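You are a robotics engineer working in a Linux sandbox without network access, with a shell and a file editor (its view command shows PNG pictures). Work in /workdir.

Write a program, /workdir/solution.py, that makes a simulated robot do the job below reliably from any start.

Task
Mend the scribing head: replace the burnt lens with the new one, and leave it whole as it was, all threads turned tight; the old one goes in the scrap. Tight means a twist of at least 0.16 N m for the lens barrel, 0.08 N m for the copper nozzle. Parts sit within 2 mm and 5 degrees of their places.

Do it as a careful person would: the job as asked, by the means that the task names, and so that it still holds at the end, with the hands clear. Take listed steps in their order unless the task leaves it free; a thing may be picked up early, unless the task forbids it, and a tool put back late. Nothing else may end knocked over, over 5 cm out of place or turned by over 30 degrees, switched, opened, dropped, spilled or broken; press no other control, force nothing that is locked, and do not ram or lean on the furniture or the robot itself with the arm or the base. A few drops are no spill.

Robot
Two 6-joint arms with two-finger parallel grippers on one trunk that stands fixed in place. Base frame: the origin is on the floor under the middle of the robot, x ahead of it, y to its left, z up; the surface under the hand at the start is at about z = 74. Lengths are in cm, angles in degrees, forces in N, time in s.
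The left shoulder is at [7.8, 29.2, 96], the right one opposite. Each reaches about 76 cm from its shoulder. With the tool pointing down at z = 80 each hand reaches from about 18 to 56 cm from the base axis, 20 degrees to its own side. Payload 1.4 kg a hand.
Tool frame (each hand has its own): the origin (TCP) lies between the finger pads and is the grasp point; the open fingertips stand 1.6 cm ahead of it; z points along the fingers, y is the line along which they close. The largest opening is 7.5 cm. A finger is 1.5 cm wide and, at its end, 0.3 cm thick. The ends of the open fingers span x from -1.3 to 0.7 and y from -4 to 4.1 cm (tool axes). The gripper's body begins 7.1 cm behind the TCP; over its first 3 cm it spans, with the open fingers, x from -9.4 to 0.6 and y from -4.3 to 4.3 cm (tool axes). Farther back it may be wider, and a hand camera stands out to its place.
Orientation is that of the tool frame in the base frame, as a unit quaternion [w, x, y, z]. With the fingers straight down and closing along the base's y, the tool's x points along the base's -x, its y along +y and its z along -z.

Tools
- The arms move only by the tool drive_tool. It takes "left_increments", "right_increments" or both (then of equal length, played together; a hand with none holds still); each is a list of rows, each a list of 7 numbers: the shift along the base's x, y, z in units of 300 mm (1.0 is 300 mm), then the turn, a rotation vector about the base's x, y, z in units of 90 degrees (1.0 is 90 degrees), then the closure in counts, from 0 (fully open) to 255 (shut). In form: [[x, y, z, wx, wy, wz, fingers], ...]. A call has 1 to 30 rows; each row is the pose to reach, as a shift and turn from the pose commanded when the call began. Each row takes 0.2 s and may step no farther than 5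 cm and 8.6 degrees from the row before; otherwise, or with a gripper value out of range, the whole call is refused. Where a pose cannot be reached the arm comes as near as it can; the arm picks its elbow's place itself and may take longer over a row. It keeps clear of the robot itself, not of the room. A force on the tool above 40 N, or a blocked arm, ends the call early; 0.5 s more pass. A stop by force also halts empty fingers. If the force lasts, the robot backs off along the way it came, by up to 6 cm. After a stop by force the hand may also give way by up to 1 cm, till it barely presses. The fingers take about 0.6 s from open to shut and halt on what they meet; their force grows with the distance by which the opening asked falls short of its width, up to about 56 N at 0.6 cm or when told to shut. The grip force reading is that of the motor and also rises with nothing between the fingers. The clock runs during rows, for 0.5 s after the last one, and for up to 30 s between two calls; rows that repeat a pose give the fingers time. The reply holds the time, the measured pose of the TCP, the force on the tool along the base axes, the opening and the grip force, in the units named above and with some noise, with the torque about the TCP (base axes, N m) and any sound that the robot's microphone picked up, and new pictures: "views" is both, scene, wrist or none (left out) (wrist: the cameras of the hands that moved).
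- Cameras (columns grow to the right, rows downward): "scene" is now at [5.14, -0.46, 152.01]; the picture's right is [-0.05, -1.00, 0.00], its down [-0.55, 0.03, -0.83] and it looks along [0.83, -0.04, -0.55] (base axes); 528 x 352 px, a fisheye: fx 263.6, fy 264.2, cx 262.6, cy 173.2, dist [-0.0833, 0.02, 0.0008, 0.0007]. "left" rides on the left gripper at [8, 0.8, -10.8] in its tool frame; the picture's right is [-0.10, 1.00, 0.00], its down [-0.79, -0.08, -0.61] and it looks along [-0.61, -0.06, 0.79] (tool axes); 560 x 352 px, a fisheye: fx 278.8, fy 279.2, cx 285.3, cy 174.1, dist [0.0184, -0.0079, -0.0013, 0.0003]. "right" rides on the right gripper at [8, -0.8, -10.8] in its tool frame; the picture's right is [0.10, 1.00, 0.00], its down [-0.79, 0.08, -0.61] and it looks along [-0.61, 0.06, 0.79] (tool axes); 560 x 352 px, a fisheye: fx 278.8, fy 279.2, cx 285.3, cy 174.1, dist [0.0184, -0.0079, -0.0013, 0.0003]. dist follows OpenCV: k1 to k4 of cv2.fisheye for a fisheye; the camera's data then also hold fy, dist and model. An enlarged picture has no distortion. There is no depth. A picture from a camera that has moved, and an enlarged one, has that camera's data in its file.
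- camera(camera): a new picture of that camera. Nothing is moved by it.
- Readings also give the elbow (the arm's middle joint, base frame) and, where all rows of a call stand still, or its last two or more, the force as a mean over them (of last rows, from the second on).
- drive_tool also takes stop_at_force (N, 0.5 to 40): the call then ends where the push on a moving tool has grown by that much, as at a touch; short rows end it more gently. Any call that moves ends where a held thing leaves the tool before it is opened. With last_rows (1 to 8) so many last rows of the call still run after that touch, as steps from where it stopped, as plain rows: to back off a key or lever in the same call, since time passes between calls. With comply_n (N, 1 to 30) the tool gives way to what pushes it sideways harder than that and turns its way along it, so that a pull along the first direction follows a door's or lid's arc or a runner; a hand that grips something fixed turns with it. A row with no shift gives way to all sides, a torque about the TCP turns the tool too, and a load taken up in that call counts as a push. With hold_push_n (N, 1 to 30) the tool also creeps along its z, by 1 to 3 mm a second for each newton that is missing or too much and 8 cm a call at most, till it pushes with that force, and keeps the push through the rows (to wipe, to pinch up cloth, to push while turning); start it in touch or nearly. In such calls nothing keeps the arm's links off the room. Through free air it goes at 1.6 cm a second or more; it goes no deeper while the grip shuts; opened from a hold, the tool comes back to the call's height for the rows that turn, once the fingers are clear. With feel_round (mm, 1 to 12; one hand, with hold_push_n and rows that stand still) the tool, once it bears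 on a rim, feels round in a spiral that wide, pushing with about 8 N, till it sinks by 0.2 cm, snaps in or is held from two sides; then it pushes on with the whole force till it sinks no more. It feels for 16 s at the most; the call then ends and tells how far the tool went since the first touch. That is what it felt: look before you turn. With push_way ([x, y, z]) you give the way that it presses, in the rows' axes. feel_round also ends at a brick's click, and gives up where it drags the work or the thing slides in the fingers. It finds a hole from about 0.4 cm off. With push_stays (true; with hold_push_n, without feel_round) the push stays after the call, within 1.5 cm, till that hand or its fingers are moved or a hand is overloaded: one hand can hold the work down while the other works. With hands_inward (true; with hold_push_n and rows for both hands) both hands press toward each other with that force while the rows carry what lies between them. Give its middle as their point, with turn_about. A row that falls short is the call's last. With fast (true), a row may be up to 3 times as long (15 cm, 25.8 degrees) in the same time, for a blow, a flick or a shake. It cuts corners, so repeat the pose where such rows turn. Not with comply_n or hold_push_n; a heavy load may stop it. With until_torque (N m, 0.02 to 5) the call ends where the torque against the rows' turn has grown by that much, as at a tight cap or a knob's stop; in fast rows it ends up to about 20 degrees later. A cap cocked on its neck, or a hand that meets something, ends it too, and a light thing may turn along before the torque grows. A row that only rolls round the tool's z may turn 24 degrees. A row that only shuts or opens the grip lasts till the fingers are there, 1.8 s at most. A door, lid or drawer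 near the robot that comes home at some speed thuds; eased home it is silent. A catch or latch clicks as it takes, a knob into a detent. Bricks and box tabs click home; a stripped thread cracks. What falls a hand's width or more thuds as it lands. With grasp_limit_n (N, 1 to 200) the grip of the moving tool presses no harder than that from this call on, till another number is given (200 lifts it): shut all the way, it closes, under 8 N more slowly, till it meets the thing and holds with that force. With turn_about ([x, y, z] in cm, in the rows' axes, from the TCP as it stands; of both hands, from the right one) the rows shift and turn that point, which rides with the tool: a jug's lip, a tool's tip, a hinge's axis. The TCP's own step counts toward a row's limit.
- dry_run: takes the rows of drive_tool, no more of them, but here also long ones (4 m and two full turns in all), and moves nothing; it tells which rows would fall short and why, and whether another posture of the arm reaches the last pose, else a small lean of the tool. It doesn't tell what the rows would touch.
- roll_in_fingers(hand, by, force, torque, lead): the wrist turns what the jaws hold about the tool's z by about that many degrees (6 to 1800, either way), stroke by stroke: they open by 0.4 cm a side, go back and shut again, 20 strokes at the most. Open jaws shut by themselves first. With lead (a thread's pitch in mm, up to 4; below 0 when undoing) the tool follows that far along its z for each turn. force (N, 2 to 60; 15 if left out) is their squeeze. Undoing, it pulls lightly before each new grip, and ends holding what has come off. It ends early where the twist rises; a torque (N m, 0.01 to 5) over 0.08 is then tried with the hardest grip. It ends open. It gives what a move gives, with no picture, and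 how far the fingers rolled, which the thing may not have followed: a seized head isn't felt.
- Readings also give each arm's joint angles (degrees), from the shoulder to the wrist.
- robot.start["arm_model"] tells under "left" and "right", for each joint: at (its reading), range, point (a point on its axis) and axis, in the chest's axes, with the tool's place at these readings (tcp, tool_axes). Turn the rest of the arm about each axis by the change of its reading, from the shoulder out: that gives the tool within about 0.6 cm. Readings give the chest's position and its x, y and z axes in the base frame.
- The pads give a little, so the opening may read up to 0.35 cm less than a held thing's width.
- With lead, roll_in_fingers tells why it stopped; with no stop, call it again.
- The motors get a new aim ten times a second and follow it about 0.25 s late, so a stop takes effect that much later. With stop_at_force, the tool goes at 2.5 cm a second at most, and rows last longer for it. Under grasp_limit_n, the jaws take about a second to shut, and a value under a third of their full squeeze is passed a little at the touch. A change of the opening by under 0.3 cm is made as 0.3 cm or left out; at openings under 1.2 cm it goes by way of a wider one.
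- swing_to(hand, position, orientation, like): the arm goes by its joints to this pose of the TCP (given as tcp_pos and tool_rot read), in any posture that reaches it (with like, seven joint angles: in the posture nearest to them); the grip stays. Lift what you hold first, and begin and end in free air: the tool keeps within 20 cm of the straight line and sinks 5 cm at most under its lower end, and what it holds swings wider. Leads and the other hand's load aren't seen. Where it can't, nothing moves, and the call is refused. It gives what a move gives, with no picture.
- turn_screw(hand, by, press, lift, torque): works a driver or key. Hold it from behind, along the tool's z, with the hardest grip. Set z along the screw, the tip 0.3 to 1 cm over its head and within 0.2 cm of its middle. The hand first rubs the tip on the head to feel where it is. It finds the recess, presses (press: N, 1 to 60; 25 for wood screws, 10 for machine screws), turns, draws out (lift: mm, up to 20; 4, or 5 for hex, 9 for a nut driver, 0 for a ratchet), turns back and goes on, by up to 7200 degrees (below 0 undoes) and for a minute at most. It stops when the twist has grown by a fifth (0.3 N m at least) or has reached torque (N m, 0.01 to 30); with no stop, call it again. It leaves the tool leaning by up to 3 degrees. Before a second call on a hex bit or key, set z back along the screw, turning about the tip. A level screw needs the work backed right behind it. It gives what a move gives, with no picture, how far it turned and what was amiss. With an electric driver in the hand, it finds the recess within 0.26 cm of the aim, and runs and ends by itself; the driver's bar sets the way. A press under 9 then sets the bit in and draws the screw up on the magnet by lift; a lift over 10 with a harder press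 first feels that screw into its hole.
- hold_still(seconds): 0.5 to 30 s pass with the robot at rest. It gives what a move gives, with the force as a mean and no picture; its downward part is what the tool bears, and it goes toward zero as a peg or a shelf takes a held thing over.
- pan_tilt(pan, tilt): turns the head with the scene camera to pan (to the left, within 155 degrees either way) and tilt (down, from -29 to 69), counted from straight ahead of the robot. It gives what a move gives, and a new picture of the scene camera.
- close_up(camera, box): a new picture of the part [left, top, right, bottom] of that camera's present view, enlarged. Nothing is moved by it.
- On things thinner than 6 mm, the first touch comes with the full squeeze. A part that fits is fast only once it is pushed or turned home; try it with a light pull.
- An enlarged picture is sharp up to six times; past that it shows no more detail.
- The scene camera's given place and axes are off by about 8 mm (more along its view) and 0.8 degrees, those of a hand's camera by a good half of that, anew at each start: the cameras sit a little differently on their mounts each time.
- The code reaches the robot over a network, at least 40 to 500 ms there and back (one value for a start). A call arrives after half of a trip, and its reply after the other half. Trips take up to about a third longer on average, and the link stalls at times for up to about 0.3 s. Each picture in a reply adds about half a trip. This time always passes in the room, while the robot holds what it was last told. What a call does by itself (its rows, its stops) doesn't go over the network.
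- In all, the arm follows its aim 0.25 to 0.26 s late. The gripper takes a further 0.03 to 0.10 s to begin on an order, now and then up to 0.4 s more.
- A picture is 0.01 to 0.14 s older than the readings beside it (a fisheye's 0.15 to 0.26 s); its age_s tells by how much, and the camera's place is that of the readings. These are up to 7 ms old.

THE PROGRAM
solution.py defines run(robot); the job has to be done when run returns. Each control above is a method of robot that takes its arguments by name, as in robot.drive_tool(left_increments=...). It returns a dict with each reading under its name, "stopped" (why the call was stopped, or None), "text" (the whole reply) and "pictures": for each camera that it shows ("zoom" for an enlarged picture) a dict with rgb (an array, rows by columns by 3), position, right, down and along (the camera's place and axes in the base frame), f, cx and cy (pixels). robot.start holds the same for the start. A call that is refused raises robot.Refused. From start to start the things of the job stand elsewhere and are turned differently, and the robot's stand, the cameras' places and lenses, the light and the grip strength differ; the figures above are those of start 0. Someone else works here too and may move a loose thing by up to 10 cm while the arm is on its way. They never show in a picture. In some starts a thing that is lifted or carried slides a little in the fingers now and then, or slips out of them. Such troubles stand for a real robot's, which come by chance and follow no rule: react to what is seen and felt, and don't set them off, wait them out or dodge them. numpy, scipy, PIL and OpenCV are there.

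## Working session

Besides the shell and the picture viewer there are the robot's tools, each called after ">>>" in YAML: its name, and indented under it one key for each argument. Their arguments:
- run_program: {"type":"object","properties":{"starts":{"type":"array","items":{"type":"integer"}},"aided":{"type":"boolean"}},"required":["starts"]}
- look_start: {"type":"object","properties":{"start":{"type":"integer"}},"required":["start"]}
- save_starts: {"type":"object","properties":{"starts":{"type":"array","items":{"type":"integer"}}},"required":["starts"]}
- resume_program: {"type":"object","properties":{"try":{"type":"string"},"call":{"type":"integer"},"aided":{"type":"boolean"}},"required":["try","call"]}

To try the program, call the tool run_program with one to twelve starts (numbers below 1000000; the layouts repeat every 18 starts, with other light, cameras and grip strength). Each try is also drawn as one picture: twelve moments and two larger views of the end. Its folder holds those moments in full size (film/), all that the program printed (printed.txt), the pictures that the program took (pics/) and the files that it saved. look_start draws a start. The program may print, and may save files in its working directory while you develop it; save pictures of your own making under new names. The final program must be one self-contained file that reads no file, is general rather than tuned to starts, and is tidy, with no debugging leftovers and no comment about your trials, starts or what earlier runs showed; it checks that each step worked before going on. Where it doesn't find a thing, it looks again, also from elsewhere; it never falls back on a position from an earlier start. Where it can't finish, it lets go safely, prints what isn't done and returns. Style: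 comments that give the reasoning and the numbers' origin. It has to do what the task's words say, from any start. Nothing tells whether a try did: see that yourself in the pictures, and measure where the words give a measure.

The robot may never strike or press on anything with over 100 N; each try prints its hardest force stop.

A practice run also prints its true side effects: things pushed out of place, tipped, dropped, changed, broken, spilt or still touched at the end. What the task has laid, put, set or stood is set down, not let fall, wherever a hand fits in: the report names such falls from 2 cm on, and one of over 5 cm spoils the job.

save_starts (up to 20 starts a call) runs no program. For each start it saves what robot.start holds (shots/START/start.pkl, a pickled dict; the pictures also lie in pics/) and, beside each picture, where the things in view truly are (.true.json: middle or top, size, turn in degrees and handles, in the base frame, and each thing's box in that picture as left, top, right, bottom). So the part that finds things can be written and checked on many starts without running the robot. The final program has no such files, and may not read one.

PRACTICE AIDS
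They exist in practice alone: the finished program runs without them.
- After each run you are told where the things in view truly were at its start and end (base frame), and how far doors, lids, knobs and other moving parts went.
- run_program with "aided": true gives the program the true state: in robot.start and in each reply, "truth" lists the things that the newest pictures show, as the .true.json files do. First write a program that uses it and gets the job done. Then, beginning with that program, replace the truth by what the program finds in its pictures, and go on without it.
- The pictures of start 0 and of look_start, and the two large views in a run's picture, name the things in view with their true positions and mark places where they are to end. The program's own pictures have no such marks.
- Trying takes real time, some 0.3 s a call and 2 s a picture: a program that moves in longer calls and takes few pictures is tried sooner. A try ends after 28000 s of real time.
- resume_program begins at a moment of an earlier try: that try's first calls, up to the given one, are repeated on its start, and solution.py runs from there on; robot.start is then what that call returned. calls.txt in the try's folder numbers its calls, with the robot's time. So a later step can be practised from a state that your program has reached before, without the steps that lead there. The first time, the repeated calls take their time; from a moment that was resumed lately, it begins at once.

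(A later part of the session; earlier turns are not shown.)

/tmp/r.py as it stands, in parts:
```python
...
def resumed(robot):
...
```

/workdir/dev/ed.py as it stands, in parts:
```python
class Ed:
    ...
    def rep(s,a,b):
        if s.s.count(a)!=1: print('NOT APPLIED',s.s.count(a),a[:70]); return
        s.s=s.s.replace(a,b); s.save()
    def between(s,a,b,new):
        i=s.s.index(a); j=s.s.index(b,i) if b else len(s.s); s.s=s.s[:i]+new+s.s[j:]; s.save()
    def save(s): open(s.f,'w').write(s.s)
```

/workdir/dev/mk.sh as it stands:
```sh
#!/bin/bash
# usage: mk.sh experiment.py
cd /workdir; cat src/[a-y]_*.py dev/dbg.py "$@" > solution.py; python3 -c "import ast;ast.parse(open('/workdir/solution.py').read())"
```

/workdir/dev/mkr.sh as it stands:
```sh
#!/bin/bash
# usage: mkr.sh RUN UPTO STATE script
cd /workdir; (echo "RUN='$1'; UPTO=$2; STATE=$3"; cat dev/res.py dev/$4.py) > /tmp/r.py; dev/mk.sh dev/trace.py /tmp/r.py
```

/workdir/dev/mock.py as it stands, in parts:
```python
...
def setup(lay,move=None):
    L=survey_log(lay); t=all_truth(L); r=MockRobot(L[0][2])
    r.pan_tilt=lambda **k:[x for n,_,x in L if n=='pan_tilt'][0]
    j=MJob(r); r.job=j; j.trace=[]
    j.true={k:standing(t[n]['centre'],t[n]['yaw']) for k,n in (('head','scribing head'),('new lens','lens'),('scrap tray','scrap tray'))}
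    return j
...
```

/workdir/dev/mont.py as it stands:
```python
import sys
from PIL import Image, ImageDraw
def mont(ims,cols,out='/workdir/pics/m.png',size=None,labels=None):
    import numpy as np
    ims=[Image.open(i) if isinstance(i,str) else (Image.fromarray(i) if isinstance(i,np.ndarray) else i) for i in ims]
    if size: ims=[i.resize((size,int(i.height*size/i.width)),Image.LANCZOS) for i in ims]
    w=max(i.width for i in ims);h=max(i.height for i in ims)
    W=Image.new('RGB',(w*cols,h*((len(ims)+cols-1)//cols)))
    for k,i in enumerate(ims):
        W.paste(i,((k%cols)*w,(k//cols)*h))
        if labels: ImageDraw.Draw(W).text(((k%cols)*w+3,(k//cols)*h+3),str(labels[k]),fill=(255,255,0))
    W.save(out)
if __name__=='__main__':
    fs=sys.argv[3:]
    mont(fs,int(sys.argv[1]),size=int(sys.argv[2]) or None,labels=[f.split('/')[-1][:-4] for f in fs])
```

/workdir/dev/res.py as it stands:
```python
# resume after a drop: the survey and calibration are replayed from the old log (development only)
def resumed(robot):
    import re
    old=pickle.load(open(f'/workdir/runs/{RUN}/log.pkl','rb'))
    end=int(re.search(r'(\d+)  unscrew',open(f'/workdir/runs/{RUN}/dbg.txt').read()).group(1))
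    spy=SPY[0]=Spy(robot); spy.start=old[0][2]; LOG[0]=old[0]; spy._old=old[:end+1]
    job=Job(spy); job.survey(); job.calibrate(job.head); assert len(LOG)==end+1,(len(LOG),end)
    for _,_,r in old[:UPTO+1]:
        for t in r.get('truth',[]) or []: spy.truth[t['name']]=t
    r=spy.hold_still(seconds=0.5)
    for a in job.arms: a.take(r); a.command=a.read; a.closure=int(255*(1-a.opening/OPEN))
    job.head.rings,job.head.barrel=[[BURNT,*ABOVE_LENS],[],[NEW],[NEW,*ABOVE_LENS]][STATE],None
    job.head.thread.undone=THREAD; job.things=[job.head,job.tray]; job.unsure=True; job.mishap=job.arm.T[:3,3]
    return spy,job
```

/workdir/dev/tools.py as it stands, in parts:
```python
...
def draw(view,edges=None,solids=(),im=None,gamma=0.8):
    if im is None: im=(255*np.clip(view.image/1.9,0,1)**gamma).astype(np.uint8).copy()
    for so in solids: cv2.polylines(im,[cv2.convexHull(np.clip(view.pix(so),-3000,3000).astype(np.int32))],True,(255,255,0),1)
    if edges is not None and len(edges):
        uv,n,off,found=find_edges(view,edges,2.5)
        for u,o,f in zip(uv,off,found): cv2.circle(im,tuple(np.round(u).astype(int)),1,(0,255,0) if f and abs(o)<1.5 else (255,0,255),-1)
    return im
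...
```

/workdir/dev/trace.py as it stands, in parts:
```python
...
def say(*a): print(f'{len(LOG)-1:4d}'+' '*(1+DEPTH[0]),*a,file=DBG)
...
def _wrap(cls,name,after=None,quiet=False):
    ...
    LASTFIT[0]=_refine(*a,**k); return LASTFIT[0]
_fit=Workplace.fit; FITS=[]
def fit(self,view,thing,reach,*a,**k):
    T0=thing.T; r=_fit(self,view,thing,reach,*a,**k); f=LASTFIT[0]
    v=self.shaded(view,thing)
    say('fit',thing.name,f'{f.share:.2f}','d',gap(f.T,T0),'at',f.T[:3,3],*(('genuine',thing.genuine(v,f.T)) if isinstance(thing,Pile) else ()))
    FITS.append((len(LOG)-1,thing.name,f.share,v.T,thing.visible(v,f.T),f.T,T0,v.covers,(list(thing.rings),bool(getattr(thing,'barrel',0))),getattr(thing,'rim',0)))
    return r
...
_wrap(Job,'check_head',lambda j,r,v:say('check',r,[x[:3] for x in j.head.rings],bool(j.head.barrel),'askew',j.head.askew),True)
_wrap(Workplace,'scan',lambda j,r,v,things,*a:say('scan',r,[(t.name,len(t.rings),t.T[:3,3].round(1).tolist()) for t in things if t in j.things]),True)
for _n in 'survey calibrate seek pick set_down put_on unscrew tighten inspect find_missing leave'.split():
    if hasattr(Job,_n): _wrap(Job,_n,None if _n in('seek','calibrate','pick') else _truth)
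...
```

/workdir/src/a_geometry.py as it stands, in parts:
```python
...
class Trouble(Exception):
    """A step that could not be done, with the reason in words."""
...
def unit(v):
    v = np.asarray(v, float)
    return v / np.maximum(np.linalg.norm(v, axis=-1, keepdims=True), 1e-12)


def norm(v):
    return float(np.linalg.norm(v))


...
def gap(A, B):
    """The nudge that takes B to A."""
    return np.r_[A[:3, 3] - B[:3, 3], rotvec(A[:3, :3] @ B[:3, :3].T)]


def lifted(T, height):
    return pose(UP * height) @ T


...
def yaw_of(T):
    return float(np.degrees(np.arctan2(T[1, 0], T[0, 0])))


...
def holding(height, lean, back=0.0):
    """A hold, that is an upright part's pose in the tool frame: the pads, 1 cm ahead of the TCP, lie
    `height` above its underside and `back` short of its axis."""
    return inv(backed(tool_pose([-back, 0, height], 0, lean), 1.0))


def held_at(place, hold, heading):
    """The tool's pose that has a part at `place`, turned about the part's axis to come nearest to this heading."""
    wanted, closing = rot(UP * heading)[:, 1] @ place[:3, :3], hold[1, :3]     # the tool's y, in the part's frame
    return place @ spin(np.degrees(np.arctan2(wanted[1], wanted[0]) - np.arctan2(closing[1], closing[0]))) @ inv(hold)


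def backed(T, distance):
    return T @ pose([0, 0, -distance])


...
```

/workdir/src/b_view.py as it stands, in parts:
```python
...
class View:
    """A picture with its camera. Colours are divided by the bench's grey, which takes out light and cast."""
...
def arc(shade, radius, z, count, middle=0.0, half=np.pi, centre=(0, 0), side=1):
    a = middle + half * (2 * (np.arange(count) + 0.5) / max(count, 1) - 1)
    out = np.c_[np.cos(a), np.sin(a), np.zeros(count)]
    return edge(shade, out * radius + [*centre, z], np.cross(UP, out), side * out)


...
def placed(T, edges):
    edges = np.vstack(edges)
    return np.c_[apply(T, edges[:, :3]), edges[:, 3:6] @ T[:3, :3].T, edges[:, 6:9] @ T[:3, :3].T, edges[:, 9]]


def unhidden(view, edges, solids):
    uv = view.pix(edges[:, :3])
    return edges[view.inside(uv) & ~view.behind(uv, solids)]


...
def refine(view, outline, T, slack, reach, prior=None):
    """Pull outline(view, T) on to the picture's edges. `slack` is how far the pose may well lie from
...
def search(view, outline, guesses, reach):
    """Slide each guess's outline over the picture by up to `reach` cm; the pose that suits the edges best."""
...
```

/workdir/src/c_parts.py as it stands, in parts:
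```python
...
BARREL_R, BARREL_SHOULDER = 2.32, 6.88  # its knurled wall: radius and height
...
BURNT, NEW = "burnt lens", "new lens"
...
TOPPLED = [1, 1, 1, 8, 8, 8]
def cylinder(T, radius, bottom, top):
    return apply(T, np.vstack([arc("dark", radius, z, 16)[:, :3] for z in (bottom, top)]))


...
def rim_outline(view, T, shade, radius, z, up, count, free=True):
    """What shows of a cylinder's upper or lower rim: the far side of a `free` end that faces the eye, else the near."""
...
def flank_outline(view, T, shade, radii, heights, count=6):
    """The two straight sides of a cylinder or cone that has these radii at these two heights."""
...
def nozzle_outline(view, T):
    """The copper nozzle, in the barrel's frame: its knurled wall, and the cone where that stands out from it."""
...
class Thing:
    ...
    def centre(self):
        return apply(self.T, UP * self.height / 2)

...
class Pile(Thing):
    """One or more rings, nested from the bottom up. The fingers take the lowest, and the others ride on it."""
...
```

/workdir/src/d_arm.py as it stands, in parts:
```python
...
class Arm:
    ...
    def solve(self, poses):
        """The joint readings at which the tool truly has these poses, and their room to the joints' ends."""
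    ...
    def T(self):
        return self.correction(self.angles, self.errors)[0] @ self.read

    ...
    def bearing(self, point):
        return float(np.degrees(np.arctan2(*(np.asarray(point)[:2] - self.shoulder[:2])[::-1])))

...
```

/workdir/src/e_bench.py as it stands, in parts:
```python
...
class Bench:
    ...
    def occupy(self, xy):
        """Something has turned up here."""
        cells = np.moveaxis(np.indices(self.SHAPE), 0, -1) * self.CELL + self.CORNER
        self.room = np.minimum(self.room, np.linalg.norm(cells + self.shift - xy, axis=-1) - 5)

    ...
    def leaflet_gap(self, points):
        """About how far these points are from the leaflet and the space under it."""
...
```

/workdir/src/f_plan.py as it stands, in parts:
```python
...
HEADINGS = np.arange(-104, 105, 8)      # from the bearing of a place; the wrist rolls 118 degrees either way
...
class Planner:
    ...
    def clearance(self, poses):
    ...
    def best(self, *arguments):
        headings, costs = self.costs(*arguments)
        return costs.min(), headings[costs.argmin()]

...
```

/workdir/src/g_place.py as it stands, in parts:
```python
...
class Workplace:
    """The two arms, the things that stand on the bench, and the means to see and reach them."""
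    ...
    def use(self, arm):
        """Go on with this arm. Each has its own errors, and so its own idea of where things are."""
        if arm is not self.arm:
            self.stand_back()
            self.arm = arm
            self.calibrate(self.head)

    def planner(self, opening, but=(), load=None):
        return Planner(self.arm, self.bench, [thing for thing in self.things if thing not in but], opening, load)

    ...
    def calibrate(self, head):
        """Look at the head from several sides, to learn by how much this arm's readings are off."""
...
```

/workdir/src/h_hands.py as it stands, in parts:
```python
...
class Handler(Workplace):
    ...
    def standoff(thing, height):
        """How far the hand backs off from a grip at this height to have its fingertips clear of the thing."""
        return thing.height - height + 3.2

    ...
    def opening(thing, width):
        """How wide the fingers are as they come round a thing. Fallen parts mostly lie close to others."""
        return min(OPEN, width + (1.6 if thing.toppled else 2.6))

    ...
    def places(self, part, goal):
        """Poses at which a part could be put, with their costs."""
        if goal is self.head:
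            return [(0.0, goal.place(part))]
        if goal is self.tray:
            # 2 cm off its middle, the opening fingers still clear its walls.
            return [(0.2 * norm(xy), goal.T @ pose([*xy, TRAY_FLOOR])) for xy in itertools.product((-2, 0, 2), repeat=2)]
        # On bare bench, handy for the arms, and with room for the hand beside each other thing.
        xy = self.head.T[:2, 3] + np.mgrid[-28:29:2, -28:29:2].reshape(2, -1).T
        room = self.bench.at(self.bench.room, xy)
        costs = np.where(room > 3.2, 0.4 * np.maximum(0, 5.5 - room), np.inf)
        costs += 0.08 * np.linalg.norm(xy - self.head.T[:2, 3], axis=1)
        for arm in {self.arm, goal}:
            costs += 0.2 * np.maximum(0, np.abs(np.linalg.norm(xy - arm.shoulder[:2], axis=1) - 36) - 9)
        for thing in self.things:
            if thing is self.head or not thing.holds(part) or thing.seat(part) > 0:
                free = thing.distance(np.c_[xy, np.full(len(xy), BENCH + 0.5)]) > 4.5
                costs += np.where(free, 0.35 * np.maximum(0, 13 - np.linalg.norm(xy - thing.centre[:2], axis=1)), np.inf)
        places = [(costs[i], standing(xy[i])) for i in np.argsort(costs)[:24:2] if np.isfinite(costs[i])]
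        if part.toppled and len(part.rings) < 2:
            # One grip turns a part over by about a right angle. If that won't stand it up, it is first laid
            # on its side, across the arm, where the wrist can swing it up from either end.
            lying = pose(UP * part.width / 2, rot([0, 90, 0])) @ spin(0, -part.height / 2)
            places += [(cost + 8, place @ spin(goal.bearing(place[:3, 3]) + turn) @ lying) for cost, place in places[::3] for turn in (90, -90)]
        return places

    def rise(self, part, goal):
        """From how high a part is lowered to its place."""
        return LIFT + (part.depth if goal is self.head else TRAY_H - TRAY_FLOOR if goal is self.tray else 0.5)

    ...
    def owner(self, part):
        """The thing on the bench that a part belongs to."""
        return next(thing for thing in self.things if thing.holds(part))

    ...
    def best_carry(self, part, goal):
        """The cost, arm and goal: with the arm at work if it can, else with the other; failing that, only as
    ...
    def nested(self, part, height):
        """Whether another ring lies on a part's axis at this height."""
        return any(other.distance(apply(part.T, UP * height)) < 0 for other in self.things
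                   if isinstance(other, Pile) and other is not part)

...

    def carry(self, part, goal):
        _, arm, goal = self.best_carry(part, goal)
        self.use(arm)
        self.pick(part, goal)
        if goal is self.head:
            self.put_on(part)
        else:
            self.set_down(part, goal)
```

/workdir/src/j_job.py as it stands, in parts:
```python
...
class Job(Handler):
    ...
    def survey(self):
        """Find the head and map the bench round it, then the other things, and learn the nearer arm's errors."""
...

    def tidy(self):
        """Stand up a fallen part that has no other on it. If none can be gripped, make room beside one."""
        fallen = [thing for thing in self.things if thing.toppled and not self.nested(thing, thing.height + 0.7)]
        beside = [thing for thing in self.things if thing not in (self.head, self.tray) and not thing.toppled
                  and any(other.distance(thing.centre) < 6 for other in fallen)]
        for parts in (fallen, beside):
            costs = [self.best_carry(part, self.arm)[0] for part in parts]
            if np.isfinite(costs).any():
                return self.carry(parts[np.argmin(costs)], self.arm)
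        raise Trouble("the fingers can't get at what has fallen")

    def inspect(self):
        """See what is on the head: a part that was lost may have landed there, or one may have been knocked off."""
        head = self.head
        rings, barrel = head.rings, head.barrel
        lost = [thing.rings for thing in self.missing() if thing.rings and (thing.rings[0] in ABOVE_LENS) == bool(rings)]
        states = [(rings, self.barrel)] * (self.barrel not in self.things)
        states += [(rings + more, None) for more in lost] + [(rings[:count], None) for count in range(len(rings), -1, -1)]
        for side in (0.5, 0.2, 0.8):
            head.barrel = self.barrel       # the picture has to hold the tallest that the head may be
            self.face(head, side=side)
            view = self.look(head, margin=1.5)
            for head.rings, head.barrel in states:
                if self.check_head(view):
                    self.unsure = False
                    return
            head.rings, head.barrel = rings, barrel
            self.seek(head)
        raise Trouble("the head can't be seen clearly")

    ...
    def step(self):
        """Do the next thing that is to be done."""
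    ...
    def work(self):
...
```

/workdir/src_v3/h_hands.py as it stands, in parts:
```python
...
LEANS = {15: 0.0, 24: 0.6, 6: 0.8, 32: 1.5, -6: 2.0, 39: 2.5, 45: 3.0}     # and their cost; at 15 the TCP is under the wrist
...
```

```bash
cd /workdir/dev; cat > /tmp/m9.py <<'E'
from mock import *
j=setup(9); j.survey(); j.calibrate(j.head)
for t in j.things: print(t.name,t.T[:3,3])
print(j.bench.leaflet[:3,3],yaw_of(j.bench.leaflet))
part=Pile([NEW]); own=j.owner(part)
print('gap',j.bench.leaflet_gap(own.T[:3,3][None]))
for a in j.arms:
    j.arm=a
    pl=j.planner(j.opening(part,part.width),but=[own])
    for lean in LEANS:
        hold=part.holding(lean); back=j.standoff(own,part.grip_height)
        hs=a.bearing(own.T[:3,3])+HEADINGS
        grips=[held_at(own.T,hold,h) for h in hs]
        poses=[*grips,*(backed(T,back) for T in grips),*(lifted(T,2) for T in grips)]
        c=pl.clearance(poses).reshape(3,-1).min(0); r=a.solve(poses)[1].reshape(3,-1).min(0)
        ok=r>3
        print(a.side,lean,[(int(h),round(x,1)) for h,x in zip(HEADINGS[ok],c[ok])])
E
OMP_NUM_THREADS=1 PYTHONPATH=. python3 /tmp/m9.py 2>&1 | cut -c1-400
```

```text
Traceback (most recent call last):
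  File "/tmp/m9.py", line 1, in <module>
    from mock import *
  File "/workdir/dev/mock.py", line 1, in <module>
    from tools import *
  File "/workdir/dev/tools.py", line 4, in <module>
    for _f in sorted(glob.glob('/workdir/src/[a-y]_*.py')): exec(compile(open(_f).read(),_f,'exec'))
                                                            ~~~~^^^^^^^^^^^^^^^^^^^^^^^^^^^^^^^^^^^^
  File "/workdir/src/a_geometry.py", line 5, in <module>
    import cv2
ModuleNotFoundError: No module named 'cv2'
```

```bash
cd /workdir/dev; echo $PYTHONPATH; cp /tmp/m9.py m9.py; OMP_NUM_THREADS=1 python3 m9.py 2>&1 | cut -c1-400
```

```text
head [48.9 -9.5 74. ]
scrap tray [39.1  5.8 74. ]
new lens [68.4 -8.  74. ]
[70.38 -0.59 74.  ] 48.00000000000001
gap [6.1]
left 15 []
left 24 []
left 6 []
left 32 []
left -6 []
left 39 []
left 45 []
right 15 []
right 24 []
right 6 []
right 32 []
right -6 []
right 39 []
right 45 [(-24, np.float64(-1.2)), (-16, np.float64(-2.8)), (-8, np.float64(-1.7)), (0, np.float64(-0.8)), (8, np.float64(1.3)), (16, np.float64(3.1)), (24, np.float64(3.1))]
```

```bash
cd /workdir/dev; cat > m9.py <<'E'
from mock import *
j=setup(9)
for i in range(5): j.step()
for t in j.things: print(t.name,t.T[:3,3])
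part=Pile([NEW]); own=j.owner(part)
a=j.arm; print(a.side)
pl=j.planner(j.opening(part,part.width),but=[own])
hold=part.holding(45); back=j.standoff(own,part.grip_height)
print(pl.best(own.T,hold,back,j.rise(part,own)))
pl=j.planner(part.width+1.8,but=(part,a))
for c,p in j.places(part,a): print(round(c,2),p[:3,3],pl.best(p,hold,back,2))
E
OMP_NUM_THREADS=1 python3 m9.py 2>&1 | cut -c1-400
```

```text
head [48.9 -9.5 74. ]
scrap tray [39.1  5.8 74. ]
new lens [68.4 -8.  74. ]
barrel [ 56.9 -19.5  74. ]
burnt lens with what is on it [26.9 14.5 74. ]
right
(np.float64(inf), np.float64(-84.57101259492853))
3.82 [54.9  2.5 74. ] (np.float64(0.05333333333333334), np.float64(25.617000021340324))
3.96 [56.9  0.5 74. ] (np.float64(0.9616015659743973), np.float64(14.938919476359764))
4.11 [58.9 -1.5 74. ] (np.float64(1.8801491208750087), np.float64(4.32206563376646))
4.19 [54.9  4.5 74. ] (np.float64(1.4794818571237762), np.float64(35.21161229395459))
4.25 [52.9  4.5 74. ] (np.float64(2.2832692565832264), np.float64(36.346411462086834))
4.34 [58.9  0.5 74. ] (np.float64(1.0810058551260735), np.float64(13.974137671129927))
4.58 [60.9 -3.5 74. ] (np.float64(2.5851105095105393), np.float64(-6.2251273592223875))
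4.64 [58.9 -3.5 74. ] (np.float64(3.124503861824142), np.float64(-5.382983803978913))
4.86 [58.9  2.5 74. ] (np.float64(2.6294921693153506), np.float64(23.573044259812136))
4.9 [54.9  6.5 74. ] (np.float64(1.998760586387886), np.float64(36.745966352610246))
4.97 [26.9  6.5 74. ] (np.float64(0.16), np.float64(84.21119707155914))
5.02 [56.9 -3.5 74. ] (np.float64(2.8540886976189856), np.float64(3.511633681791782))
```

```bash
cd /workdir/dev; cat > /tmp/e.py <<'E'
import sys; sys.path.insert(0,'/workdir/dev')
from ed import Ed
e=Ed('h_hands.py')
e.rep('''                costs += np.where(free, 0.35 * np.maximum(0, 13 - np.linalg.norm(xy - thing.centre[:2], axis=1)), np.inf)
''','''                # Beyond 50 cm from the shoulder the hand leans, and needs the room before the thing too.
                way = thing.centre[:2] - goal.shoulder[:2]
                spots = thing.centre[:2] - np.outer([0, 0.5, 1], unit(way) * max(0, norm(way) - 50))
                costs += np.where(free, 0.35 * np.maximum(0, 13 - np.linalg.norm(xy[:, None] - spots, axis=2).min(1)), np.inf)
''')
e.rep('''    def carry(self, part, goal):
        _, arm, goal = self.best_carry(part, goal)
        self.use(arm)
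''','''    def make_room(self, part):
        """The hand can't get at a part: set aside the nearest thing that may be in its way."""
        owner = self.owner(part)
        for thing in sorted(self.things, key=lambda thing: norm(thing.centre - owner.centre)):
            if thing not in (self.head, self.tray, owner) and norm(thing.centre - owner.centre) < 18:
                self.bench.occupy(thing.centre[:2])
                if np.isfinite(self.best_carry(thing, self.arm)[0]):
                    return self.carry(thing, self.arm)
        raise Trouble(f"the {part.name} is out of reach")

    def carry(self, part, goal):
        cost, arm, goal = self.best_carry(part, goal)
        if np.isinf(cost):
            return self.make_room(part)
        self.use(arm)
''')
e=Ed('j_job.py')
e.between('''    def tidy(self):''','''    def inspect(self):''','''    def tidy(self):
        """Stand up the handiest of the fallen parts that have no other on them."""
        def cost(part):
            return self.nested(part, part.height + 0.7), self.best_carry(part, self.arm)[0]

        self.carry(min((thing for thing in self.things if thing.toppled), key=cost), self.arm)

''')
e.rep('''        states = [(rings, self.barrel)] * (self.barrel not in self.things)
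''','''        self.barrel.toppled &= self.barrel in self.things
        states = [(rings, self.barrel)] * (self.barrel not in self.things)
''')
E
python3 /tmp/e.py; cat ed.py; grep -n "def tidy" -A12 ../src/j_job.py; (OMP_NUM_THREADS=1 python3 mock.py q 0 1 2 3 4 5 6 7 8 > /tmp/a.txt 2>&1 &  OMP_NUM_THREADS=1 python3 mock.py q 9 10 11 12 13 14 15 16 17 >/tmp/b.txt 2>&1; wait); cat /tmp/a.txt /tmp/b.txt | cut -c1-200
```

```text
class Ed:
    def __init__(s,name): s.f='/workdir/src/'+name; s.s=open(s.f).read()
    def rep(s,a,b):
        if s.s.count(a)!=1: print('NOT APPLIED',s.s.count(a),a[:70]); return
        s.s=s.s.replace(a,b); s.save()
    def between(s,a,b,new):
        i=s.s.index(a); j=s.s.index(b,i) if b else len(s.s); s.s=s.s[:i]+new+s.s[j:]; s.save()
    def save(s): open(s.f,'w').write(s.s)
53:    def tidy(self):
54-        """Stand up the handiest of the fallen parts that have no other on them."""
55-        def cost(part):
56-            return self.nested(part, part.height + 0.7), self.best_carry(part, self.arm)[0]
57-
58-        self.carry(min((thing for thing in self.things if thing.toppled), key=cost), self.arm)
59-
60-    def inspect(self):
61-        """See what is on the head: a part that was lost may have landed there, or one may have been knocked off."""
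62-        head = self.head
63-        rings, barrel = head.rings, head.barrel
64-        lost = [thing.rings for thing in self.missing() if thing.rings and (thing.rings[0] in ABOVE_LENS) == bool(rings)]
65-        self.barrel.toppled &= self.barrel in self.things
The head is mended.
0 left ok 17s rows 934 calls 132 looks 57 
The head is mended.
1 right ok 17s rows 942 calls 129 looks 56 
The head is mended.
2 right ok 13s rows 921 calls 129 looks 56 
The head is mended.
3 right ok 13s rows 940 calls 132 looks 57 
The head is mended.
4 right ok 14s rows 980 calls 129 looks 56 
The head is mended.
5 left ok 15s rows 921 calls 129 looks 56 
The head is mended.
6 left ok 12s rows 913 calls 132 looks 57 
The head is mended.
7 left ok 13s rows 930 calls 129 looks 56 
The head is mended.
8 right ok 21s rows 976 calls 132 looks 57 
The head is mended.
9 right ok 18s rows 1017 calls 141 looks 61 
The head is mended.
10 right ok 18s rows 934 calls 129 looks 56 
The head is mended.
11 right ok 13s rows 936 calls 129 looks 56 
The head is mended.
12 right ok 12s rows 926 calls 129 looks 56 
The head is mended.
13 left ok 11s rows 915 calls 129 looks 56 
The head is mended.
14 right ok 15s rows 936 calls 129 looks 56 
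The head is mended.
15 right ok 17s rows 973 calls 129 looks 56 
The head is mended.
16 right ok 12s rows 933 calls 129 looks 56 
The head is mended.
17 right ok 16s rows 909 calls 129 looks 56 
```

```bash
cd /workdir/dev; cat reg_survey.py; (OMP_NUM_THREADS=1 timeout 550 python3 reg_survey.py 0 > /tmp/a.txt 2>&1 &  OMP_NUM_THREADS=1 timeout 550 python3 reg_survey.py 1 >/tmp/b.txt 2>&1; wait); cat /tmp/a.txt /tmp/b.txt | cut -c1-160
```

```text
from tools import *
import time
ds=[d for d in sorted(glob.glob('/workdir/runs/0*_start*')) if int(d.split('/')[-1][:3])>=14 and glob.glob(d+'/log.pkl')]
for d in ds[int(sys.argv[1])::2]:
    L=pickle.load(open(d+'/log.pkl','rb')); t={}
    k=[i for i,x in enumerate(L) if x[0]=='pan_tilt']
    if not k: continue
    k=k[0]; pics=[]
    for x in L[k+1:]:
        if x[0]!='close_up': break
        pics.append(x[2]['pictures']['zoom'])
    for x in L[:k+5]:
        for q in x[2].get('truth',[]) or []: t[q['name']]=q
    if 'lens' not in t: continue
    j=Job(Fake(L[0][2])); t0=time.time()
    def views():
        for p in pics:
            v=View(p); v.covers=[cuboid(pose([SHELF[0]-6,0,0]),5,SHELF[1],SHELF[2]-1,SHELF[2]-1)]; yield v
    j.scan(views(),[j.head]); j.bench=Bench(View(L[k][2]['pictures']['scene']),j.head)
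    j.scan(views(),j.missing()); m=j.missing()
    e=[round(norm(x.T[:2,3]-t[{'head':'scribing head','new lens':'lens'}.get(x.name,x.name)]['centre'][:2]),1) for x in j.things]
    if m or max(e)>2.5: print(d[-12:],e,[x.name for x in m])
    else: print('.',end='',flush=True)
./014_start31 [1.2, 1.3] ['new lens']
........................../014_start34 [0.3, 0.3] ['scrap tray']
.........../020_start73 [2.5, 3.2, 2.6] []
......021_start113 [2.7, 3.0, 2.9] []
..
```

```bash
cd /workdir; cat > dev/r4.py <<'E'
def run(robot):
    try:
        spy,job=resumed(robot); job.fallen=True; say('RESUMED'); job.work()
    except Exception:
        print('FAILED',traceback.format_exc().strip().split('\n')[-1][-150:]); say(' < '.join(f'{f.name}:{f.lineno}' for f in traceback.extract_tb(sys.exc_info()[2])[::-1] if f.name!='g'),sys.exc_info()[1])
    finally: save(); pickle.dump(FITS,open('fits.pkl','wb'))
E
python3 - <<'E'
import re
s=open('/workdir/dev/trace.py').read()
s=s.replace("for _n in 'survey calibrate seek pick set_down put_on unscrew tighten inspect find_missing leave'.split():","for _n in 'survey calibrate seek pick set_down put_on unscrew tighten inspect find_missing leave make_room'.split():")
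s=s.replace("""f"{n} {t['centre']} y{t['yaw']:.0f} t{t['tilt']}\"""","""f"{n.split()[-1] if 'barrel' in n or 'head' in n else n.split()[0]} {t['centre']} y{t['yaw']:.0f} t{t['tilt']}\"""")
s=s.replace("""_wrap(Workplace,'scan'""","""_wrap(Workplace,'spot',lambda j,r,v,t,n:r and say('spot',t.name,len(t.rings),t.centre.round(1),'axis',t.T[:3,2].round(2),'toppled',t.toppled),True)
_wrap(Workplace,'scan'""")
s=s.replace("""    T0=thing.T; r=_fit(self,view,thing,reach,*a,**k); f=LASTFIT[0]
""","""    T0=thing.T; r=_fit(self,view,thing,reach,*a,**k); f=LASTFIT[0]
    if thing.toppled and thing is not self.arm.load: f=LASTBEST[0]
""")
s=s.replace("_fit=Workplace.fit;","""_best_fit=best_fit; LASTBEST=[None]
def best_fit(*a,**k):
    LASTBEST[0]=_best_fit(*a,**k); return LASTBEST[0]
_fit=Workplace.fit;""")
open('/workdir/dev/trace.py','w').write(s)
E
dev/mkr.sh 021_start96 165 3 r4; ls runs | tail -30; sed -n 160,170p runs/021_start96/calls.txt | cut -c1-150
```

```text
018_start48
019_start54
019_start55
019_start57
019_start58
019_start62
019_start63
020_start73
020_start74
020_start76
020_start77
020_start82
020_start83
021_start100
021_start101
021_start102
021_start103
021_start104
021_start105
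021_start106
021_start107
021_start113
021_start96
021_start97
021_start99
022_start73
023_start77
024_start77
025_start82
026_start96
160 297.4 s drive_tool
161 301.5 s drive_tool
162 303.4 s drive_tool
163 305.8 s drive_tool
164 307.9 s drive_tool
165 308.4 s close_up
166 309.9 s camera
167 312.0 s drive_tool
168 315.4 s drive_tool
169 315.7 s close_up
170 317.4 s drive_tool
```

>>> resume_program:
  try: "021_start96"
  call: 165
  aided: true

```text
start 96: the program ran to its end; ended at 1257 s after 393 calls; force stops 0; side effects: none; picture: runs/027_start96/film.png
truly, at the start (base frame, cm): scribing head middle [47.6, 3.4, 76.6], turned -56.0 degrees; lens middle [53.4, 13.4, 74.9], turned -118.0 degrees; lens barrel middle [47.6, 3.4, 82.7], turned -56.0 degrees; copper nozzle middle [47.6, 3.4, 87.5], turned -56.0 degrees; scrap top [36.5, 22.0, 74.4], turned 119.0 degrees; scrap tray middle [36.5, 22.0, 75.1], turned -61.0 degrees; leaflet middle [59.2, 35.5, 88.3], turned -45.0 degrees; lens coaster middle [59.8, 8.8, 74.3], turned -45.0 degrees
truly, at the end (base frame, cm): scribing head middle [47.7, 3.3, 76.6], turned -55.0 degrees; lens middle [47.7, 3.3, 79.7], turned -132.0 degrees; spacer ring middle [47.7, 3.3, 81.1], turned -55.0 degrees; cover window middle [47.7, 3.3, 82.5], turned -55.0 degrees; gas ring middle [47.7, 3.3, 83.9], turned -55.0 degrees; lens barrel middle [42.9, 11.9, 76.3], turned -149.0 degrees; copper nozzle middle [45.4, 7.8, 76.3], turned -149.0 degrees; burnt lens middle [52.2, 21.2, 74.9], turned 56.0 degrees; scrap top [36.5, 22.0, 74.4], turned 119.0 degrees; scrap tray middle [36.5, 22.0, 75.1], turned -61.0 degrees; leaflet middle [59.2, 35.5, 88.3], turned -45.0 degrees
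Trouble: the burnt lens is not where or as it was.
Trouble: the fingers can't be brought round the barrel.
Trouble: the fingers can't be brought round the barrel.
Trouble: the fingers can't be brought round the barrel.
Trouble: the fingers can't be brought round the barrel.
Trouble: the fingers can't be brought round the barrel.
Trouble: the fingers can't be brought round the barrel.
Trouble: the fingers can't be brought round the barrel.
Trouble: the fingers can't be brought round the barrel.
Trouble: the fingers can't be brought round the barrel.
Trouble: the fingers can't be brought round the barrel.
Trouble: the fingers can't be brought round the barrel.
Not finished: the head is not whole; the threads are not tight; the burnt lens has not been seen in the scrap.
```

```bash
cd /workdir; sed -n '/RESUMED/,$p' runs/027_start96/dbg.txt | grep -v " lag " | head -75 | cut -c1-260
```

```text
  15  RESUMED
  17  inspect  t 318.7
  17   route 1 to [40.81  7.65 91.97] hd -33 lean 15 clear 4.9
  19   fit head 0.53 d [ 0.11  0.06 -0.07  0.24  0.11  1.14] at [47.03  3.79 73.93]
  19   fit head 0.54 d [ 0.19 -0.   -0.2  -0.41 -0.35  0.76] at [47.11  3.73 73.8 ]
  19   check False ['new', 'spa', 'cov', 'gas'] True askew False
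  19   fit head 0.92 d [ 0.11  0.06 -0.1   0.37  0.26  1.15] at [47.03  3.79 73.9 ]
  19   fit head 0.90 d [ 0.03 -0.02 -0.02 -0.26 -0.43 -0.1 ] at [47.06  3.77 73.88]
  19   fit gas ring 0.99 d [ 0.06 -0.05 -0.02  0.    0.74 -0.  ] at [47.1   3.7  82.87] genuine True
  19   check True ['new', 'spa', 'cov', 'gas'] False askew False
  19    TRUE head [47.7, 3.3, 76.6] y-55 t0; lens [47.7, 3.3, 79.7] y-132 t0; spacer [47.7, 3.3, 81.1] y-55 t0; cover [47.7, 3.3, 82.5] y-55 t0; gas [47.7, 3.3, 83.9] y-55 t0; barrel [42.9, 11.9, 76.3] y-149 t90; burnt [39.6, 9.6, 74.9] y-53 t0
  19  find_missing  t None
  22   spot barrel 0 [42.4 12.  76.7] axis [ 0.49 -0.87  0.03] toppled True
  24   route 12 to [43.79 15.33 92.  ] hd -113 lean 5 clear 5.9
  30   route 11 to [33.87 12.21 92.  ] hd -33 lean 5 clear 7.3
  35   spot burnt lens 1 [38.9 10.  75. ] axis [ 0.02 -0.03  1.  ] toppled True
  35   scan True [('barrel', 0, [39.9, 16.4, 76.5]), ('burnt lens', 1, [38.9, 10.0, 74.1])]
  35    TRUE head [47.7, 3.3, 76.6] y-55 t0; lens [47.7, 3.3, 79.7] y-132 t0; spacer [47.7, 3.3, 81.1] y-55 t0; cover [47.7, 3.3, 82.5] y-55 t0; gas [47.7, 3.3, 83.9] y-55 t0; barrel [42.9, 11.9, 76.3] y-149 t90; burnt [39.6, 9.6, 74.9] y-53 t0
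  35  pick burnt lens t None
  36   route 14 to [39.38 10.28 80.04] hd -135 lean 7 clear 1.6
  38   fit burnt lens 0.94 d [ 0.19 -0.16 -0.04  0.32 -2.53 -0.07] at [39.06  9.87 74.04] genuine True
  40   fit burnt lens 0.88 d [   1.3     0.83    1.82   -3.6  -102.51   53.76] at [40.36 10.7  75.86] genuine True
  41   route 8 to [36.72  7.88 78.79] hd -143 lean 45 clear 1.3
  43   fit burnt lens 0.00 d [0. 0. 0. 0. 0. 0.] at [40.36 10.7  75.86] genuine False
  43   !! the burnt lens is not where or as it was
  45  inspect  t 411.6
  45   route 22 to [40.89  7.64 91.84] hd -33 lean 15 clear 3.5
  47   fit head 0.92 d [0.11 0.19 0.07 0.26 0.34 0.39] at [47.17  3.96 73.96]
  47   fit head 0.90 d [ 0.03 -0.02 -0.02 -0.19 -0.45 -0.1 ] at [47.2   3.94 73.93]
  47   fit gas ring 1.00 d [ 0.06 -0.03 -0.    0.04  0.68 -0.  ] at [47.22  3.88 82.93] genuine True
  47   check True ['new', 'spa', 'cov', 'gas'] False askew False
  47    TRUE head [47.7, 3.3, 76.6] y-55 t0; lens [47.7, 3.3, 79.7] y-132 t0; spacer [47.7, 3.3, 81.1] y-55 t0; cover [47.7, 3.3, 82.5] y-55 t0; gas [47.7, 3.3, 83.9] y-55 t0; barrel [42.9, 11.9, 76.3] y-149 t90; burnt [39.6, 9.6, 74.9] y-53 t0
  47  find_missing  t None
  50   route 12 to [40.45 14.9  92.  ] hd -116 lean 5 clear 5.7
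  56   route 11 to [30.37 12.37 92.  ] hd -36 lean 5 clear 7.9
  61   spot burnt lens 1 [38.9  9.9 75. ] axis [ 0.02 -0.01  1.  ] toppled True
  61   scan True [('burnt lens', 1, [38.9, 10.0, 74.1])]
  61    TRUE head [47.7, 3.3, 76.6] y-55 t0; lens [47.7, 3.3, 79.7] y-132 t0; spacer [47.7, 3.3, 81.1] y-55 t0; cover [47.7, 3.3, 82.5] y-55 t0; gas [47.7, 3.3, 83.9] y-55 t0; barrel [42.9, 11.9, 76.3] y-149 t90; burnt [39.6, 9.6, 74.9] y-53 t0
  61  pick burnt lens t None
  62   route 13 to [39.37 10.31 80.04] hd -135 lean 8 clear 1.6
  64   fit burnt lens 0.97 d [ 0.24 -0.06 -0.    0.65 -0.79 -0.02] at [39.1   9.89 74.08] genuine True
  66   fit burnt lens 1.00 d [-0.13 -0.2  -0.01 -0.69  0.58  0.02] at [38.96  9.69 74.08] genuine True
  69   squeeze (15, 3.49) True 3.4
  70  set_down burnt lens t 485.8
  70   route 26 to [51.12 22.04 78.65] hd -26 lean 8 clear 0.5
  72   fit burnt lens 0.97 d [-0.06  0.16  0.06  1.36  0.16  0.  ] at [51.23 22.03 76.11] genuine True
  78   fit burnt lens 0.91 d [ 0.24 -0.1   0.    0.81  0.84  0.02] at [51.45 21.83 74.  ] genuine True
  78    TRUE head [47.7, 3.3, 76.6] y-55 t0; lens [47.7, 3.3, 79.7] y-132 t0; spacer [47.7, 3.3, 81.1] y-55 t0; cover [47.7, 3.3, 82.5] y-55 t0; gas [47.7, 3.3, 83.9] y-55 t0; barrel [42.9, 11.9, 76.3] y-149 t90; burnt [52.2, 21.2, 74.9] y56 t0
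  78  pick barrel t None
  79   route 7 to [39.97 16.35 85.96] hd -61 lean 24 clear 3.1
  81   fit barrel 1.00 d [-0.15 -0.   -0.05  1.59  0.91  0.55] at [39.79 16.39 76.49]
  83   fit barrel 0.00 d [0. 0. 0. 0. 0. 0.] at [39.79 16.39 76.49]
  84   route 1 to [39.96 16.08 85.91] hd -60 lean 22 clear 6.4
  86   fit barrel 1.00 d [0.06 0.1  0.04 0.37 0.21 0.09] at [39.85 16.49 76.52]
  88   fit barrel 0.00 d [0. 0. 0. 0. 0. 0.] at [39.85 16.49 76.52]
  89   route 1 to [40.06 16.11 85.94] hd -60 lean 22 clear 6.4
  91   fit barrel 1.00 d [-0.    0.07 -0.02 -0.24 -0.14  0.11] at [39.85 16.56 76.5 ]
  93   fit barrel 0.00 d [0. 0. 0. 0. 0. 0.] at [39.85 16.56 76.5 ]
  94   route 1 to [40.04 16.23 85.92] hd -60 lean 22 clear 6.4
  96   fit barrel 1.00 d [-0.01 -0.11 -0.02  0.07  0.04 -0.08] at [39.84 16.45 76.49]
  98   fit barrel 0.00 d [0. 0. 0. 0. 0. 0.] at [39.84 16.45 76.49]
  99   route 1 to [40.04 16.11 85.91] hd -60 lean 22 clear 6.4
 101   fit barrel 1.00 d [ 0.03 -0.05  0.03 -0.23 -0.14 -0.02] at [39.87 16.4  76.51]
 103   fit barrel 0.00 d [0. 0. 0. 0. 0. 0.] at [39.87 16.4  76.51]
 104   !! the fingers can't be brought round the barrel
 106  inspect  t 571.9
 106   route 5 to [40.98  7.77 91.88] hd -32 lean 15 clear 5.0
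 108   fit head 0.93 d [-0.11 -0.06 -0.02  0.21  0.51 -0.12] at [47.09  3.88 73.92]
 108   fit head 0.92 d [ 0.03 -0.02 -0.02 -0.18 -0.47 -0.07] at [47.12  3.86 73.9 ]
 108   fit gas ring 0.99 d [ 0.07 -0.03 -0.02 -0.    0.8  -0.  ] at [47.16  3.8  82.88] genuine True
 108   check True ['new', 'spa', 'cov', 'gas'] False askew False
 108    TRUE head [47.7, 3.3, 76.6] y-55 t0; lens [47.7, 3.3, 79.7] y-132 t0; spacer [47.7, 3.3, 81.1] y-55 t0; cover [47.7, 3.3, 82.5] y-55 t0; gas [47.7, 3.3, 83.9] y-55 t0; barrel [42.9, 11.9, 76.3] y-149 t90; burnt [52.2, 21.2, 74.9] y56 t0
 108  pick barrel t None
 109   route 5 to [40.04 16.09 85.93] hd -60 lean 22 clear 5.9
 111   fit barrel 1.00 d [-0.08  0.03  0.05  0.13  0.08 -0.15] at [39.79 16.43 76.56]
```

```bash
cd /workdir; cat dev/fits.py; python3 dev/fits.py 27 96 40 81 83
```

```text
# usage: fits.py run start idx|name... : draws the fitted outlines
import sys; sys.path.insert(0,'/workdir/dev')
from tools import *
d=glob.glob(f'/workdir/runs/{int(sys.argv[1]):03d}_start{sys.argv[2]}')[0]
L=pickle.load(open(d+'/log.pkl','rb')); F=pickle.load(open(d+'/fits.pkl','rb'))
want=[int(a) for a in sys.argv[3:]]; ims=[]
for i in want:
    pic=list(L[i][2]['pictures'].values())[0]; im=None
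    for f in F:
        if f[0]==i:
            v=View(pic); v.T=f[3]; im=draw(v,f[4],f[7] if im is None else (),im)
    if im is None: im=draw(View(pic))
    im=cv2.resize(im,(int(500*im.shape[1]/im.shape[0]),500),interpolation=cv2.INTER_AREA)
    cv2.putText(im,f'{i} '+' '.join(f'{f[1][:5]} {f[2]:.2f}' for f in F if f[0]==i),(4,16),0,0.5,(255,255,0),1); ims.append(im)
rows=[np.hstack(ims[i:i+3]) for i in range(0,len(ims),3)]; w=max(r.shape[1] for r in rows)
cv2.imwrite('/workdir/pics/m.png',np.vstack([np.pad(r,((0,0),(0,w-r.shape[1]),(0,0))) for r in rows])[...,::-1])
```

View /workdir/pics/m.png

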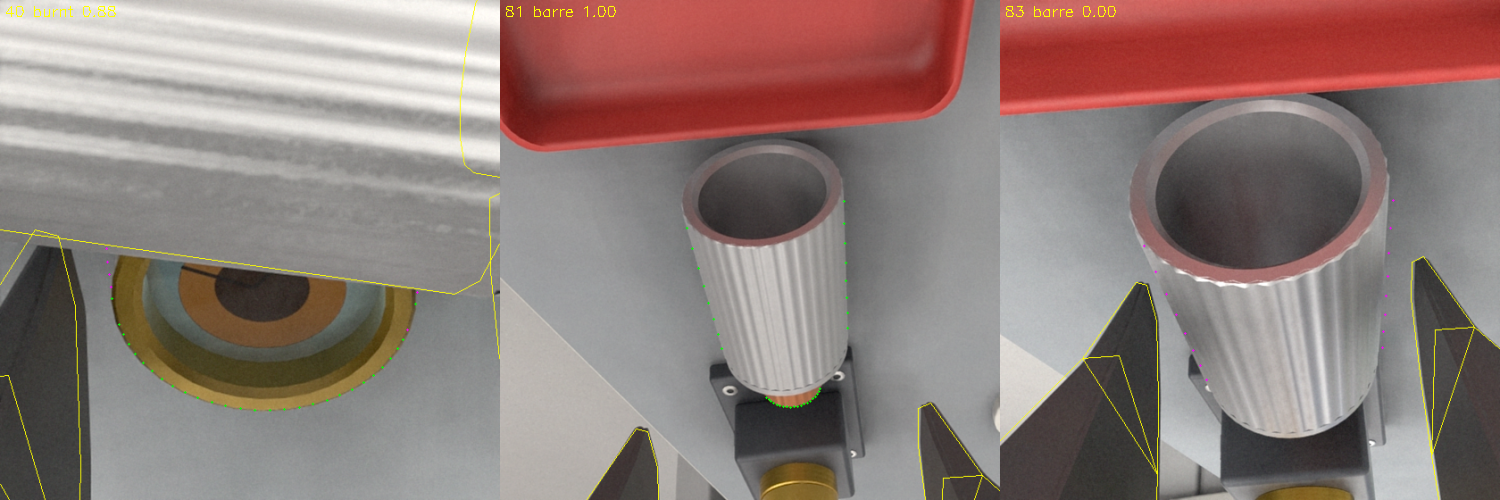

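```bash
cd /workdir/dev; cat > m9.py <<'E'
from tools import *
d='/workdir/runs/027_start96'
L=pickle.load(open(d+'/log.pkl','rb')); F=pickle.load(open(d+'/fits.pkl','rb'))
ims=[]
for i in (81,83):
    f=[f for f in F if f[0]==i][0]; v=View(L[i][2]['pictures']['zoom']); v.T=f[3]; T=f[5]
    def ol(view,T,r=1.87,z=0.1):
        return np.vstack([placed(T,[arc('light',r,z,40,side=-1)]),flank_outline(view,T,'light',[BARREL_R]*2,[0,BARREL_SHOULDER],8),rim_outline(view,T,'light',BARREL_R-0.03,0.02,-1,24)]+([unhidden(view,nozzle_outline(view,T),[cylinder(T,BARREL_R,0,BARREL_SHOULDER)])]))
    for r,z in ((1.8,0),(1.87,0),(1.87,0.1),(1.9,0.1),(1.95,0.1),(2.0,0)):
        o=lambda view,T:ol(view,T,r,z)
        fit=refine(v,o,search(v,o,[T],0.8),TOPPLED,0.4); print(i,r,z,round(fit.share,2),gap(fit.T,T))
    fit=refine(v,ol,search(v,ol,[T],0.8),TOPPLED,0.4)
    im=draw(v,ol(v,fit.T)); ims.append(cv2.resize(im,(700,700)))
cv2.imwrite('/workdir/pics/m.png',np.hstack(ims)[...,::-1])
E
OMP_NUM_THREADS=1 python3 m9.py
```

```text
81 1.8 0 0.77 [ 0.08 -0.09  0.22  1.79  0.98 -0.26]
81 1.87 0 0.72 [ 0.19 -0.28  0.15  2.23  1.27 -0.41]
81 1.87 0.1 0.79 [ 0.13 -0.21 -0.07  0.58  0.44 -0.14]
81 1.9 0.1 0.72 [ 0.14 -0.24 -0.12  0.36  0.31 -0.15]
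81 1.95 0.1 0.7 [ 0.15 -0.28 -0.22  0.    0.1  -0.08]
81 2.0 0 0.74 [ 0.13 -0.24 -0.12  0.34  0.36 -0.09]
83 1.8 0 0.57 [ 0.12 -0.29  0.15  0.79  0.59 -0.58]
83 1.87 0 0.54 [ 0.22 -0.5  -0.07  0.24  0.   -0.26]
83 1.87 0.1 0.57 [ 0.16 -0.41 -0.06  0.19  0.02 -0.17]
83 1.9 0.1 0.4 [ 0.1  -0.32  0.21  2.69  1.64 -0.05]
83 1.95 0.1 0.4 [ 0.16 -0.39  0.12  1.89  1.05 -0.26]
83 2.0 0 0.4 [ 0.18 -0.58  0.02  0.88  0.49  0.58]
```

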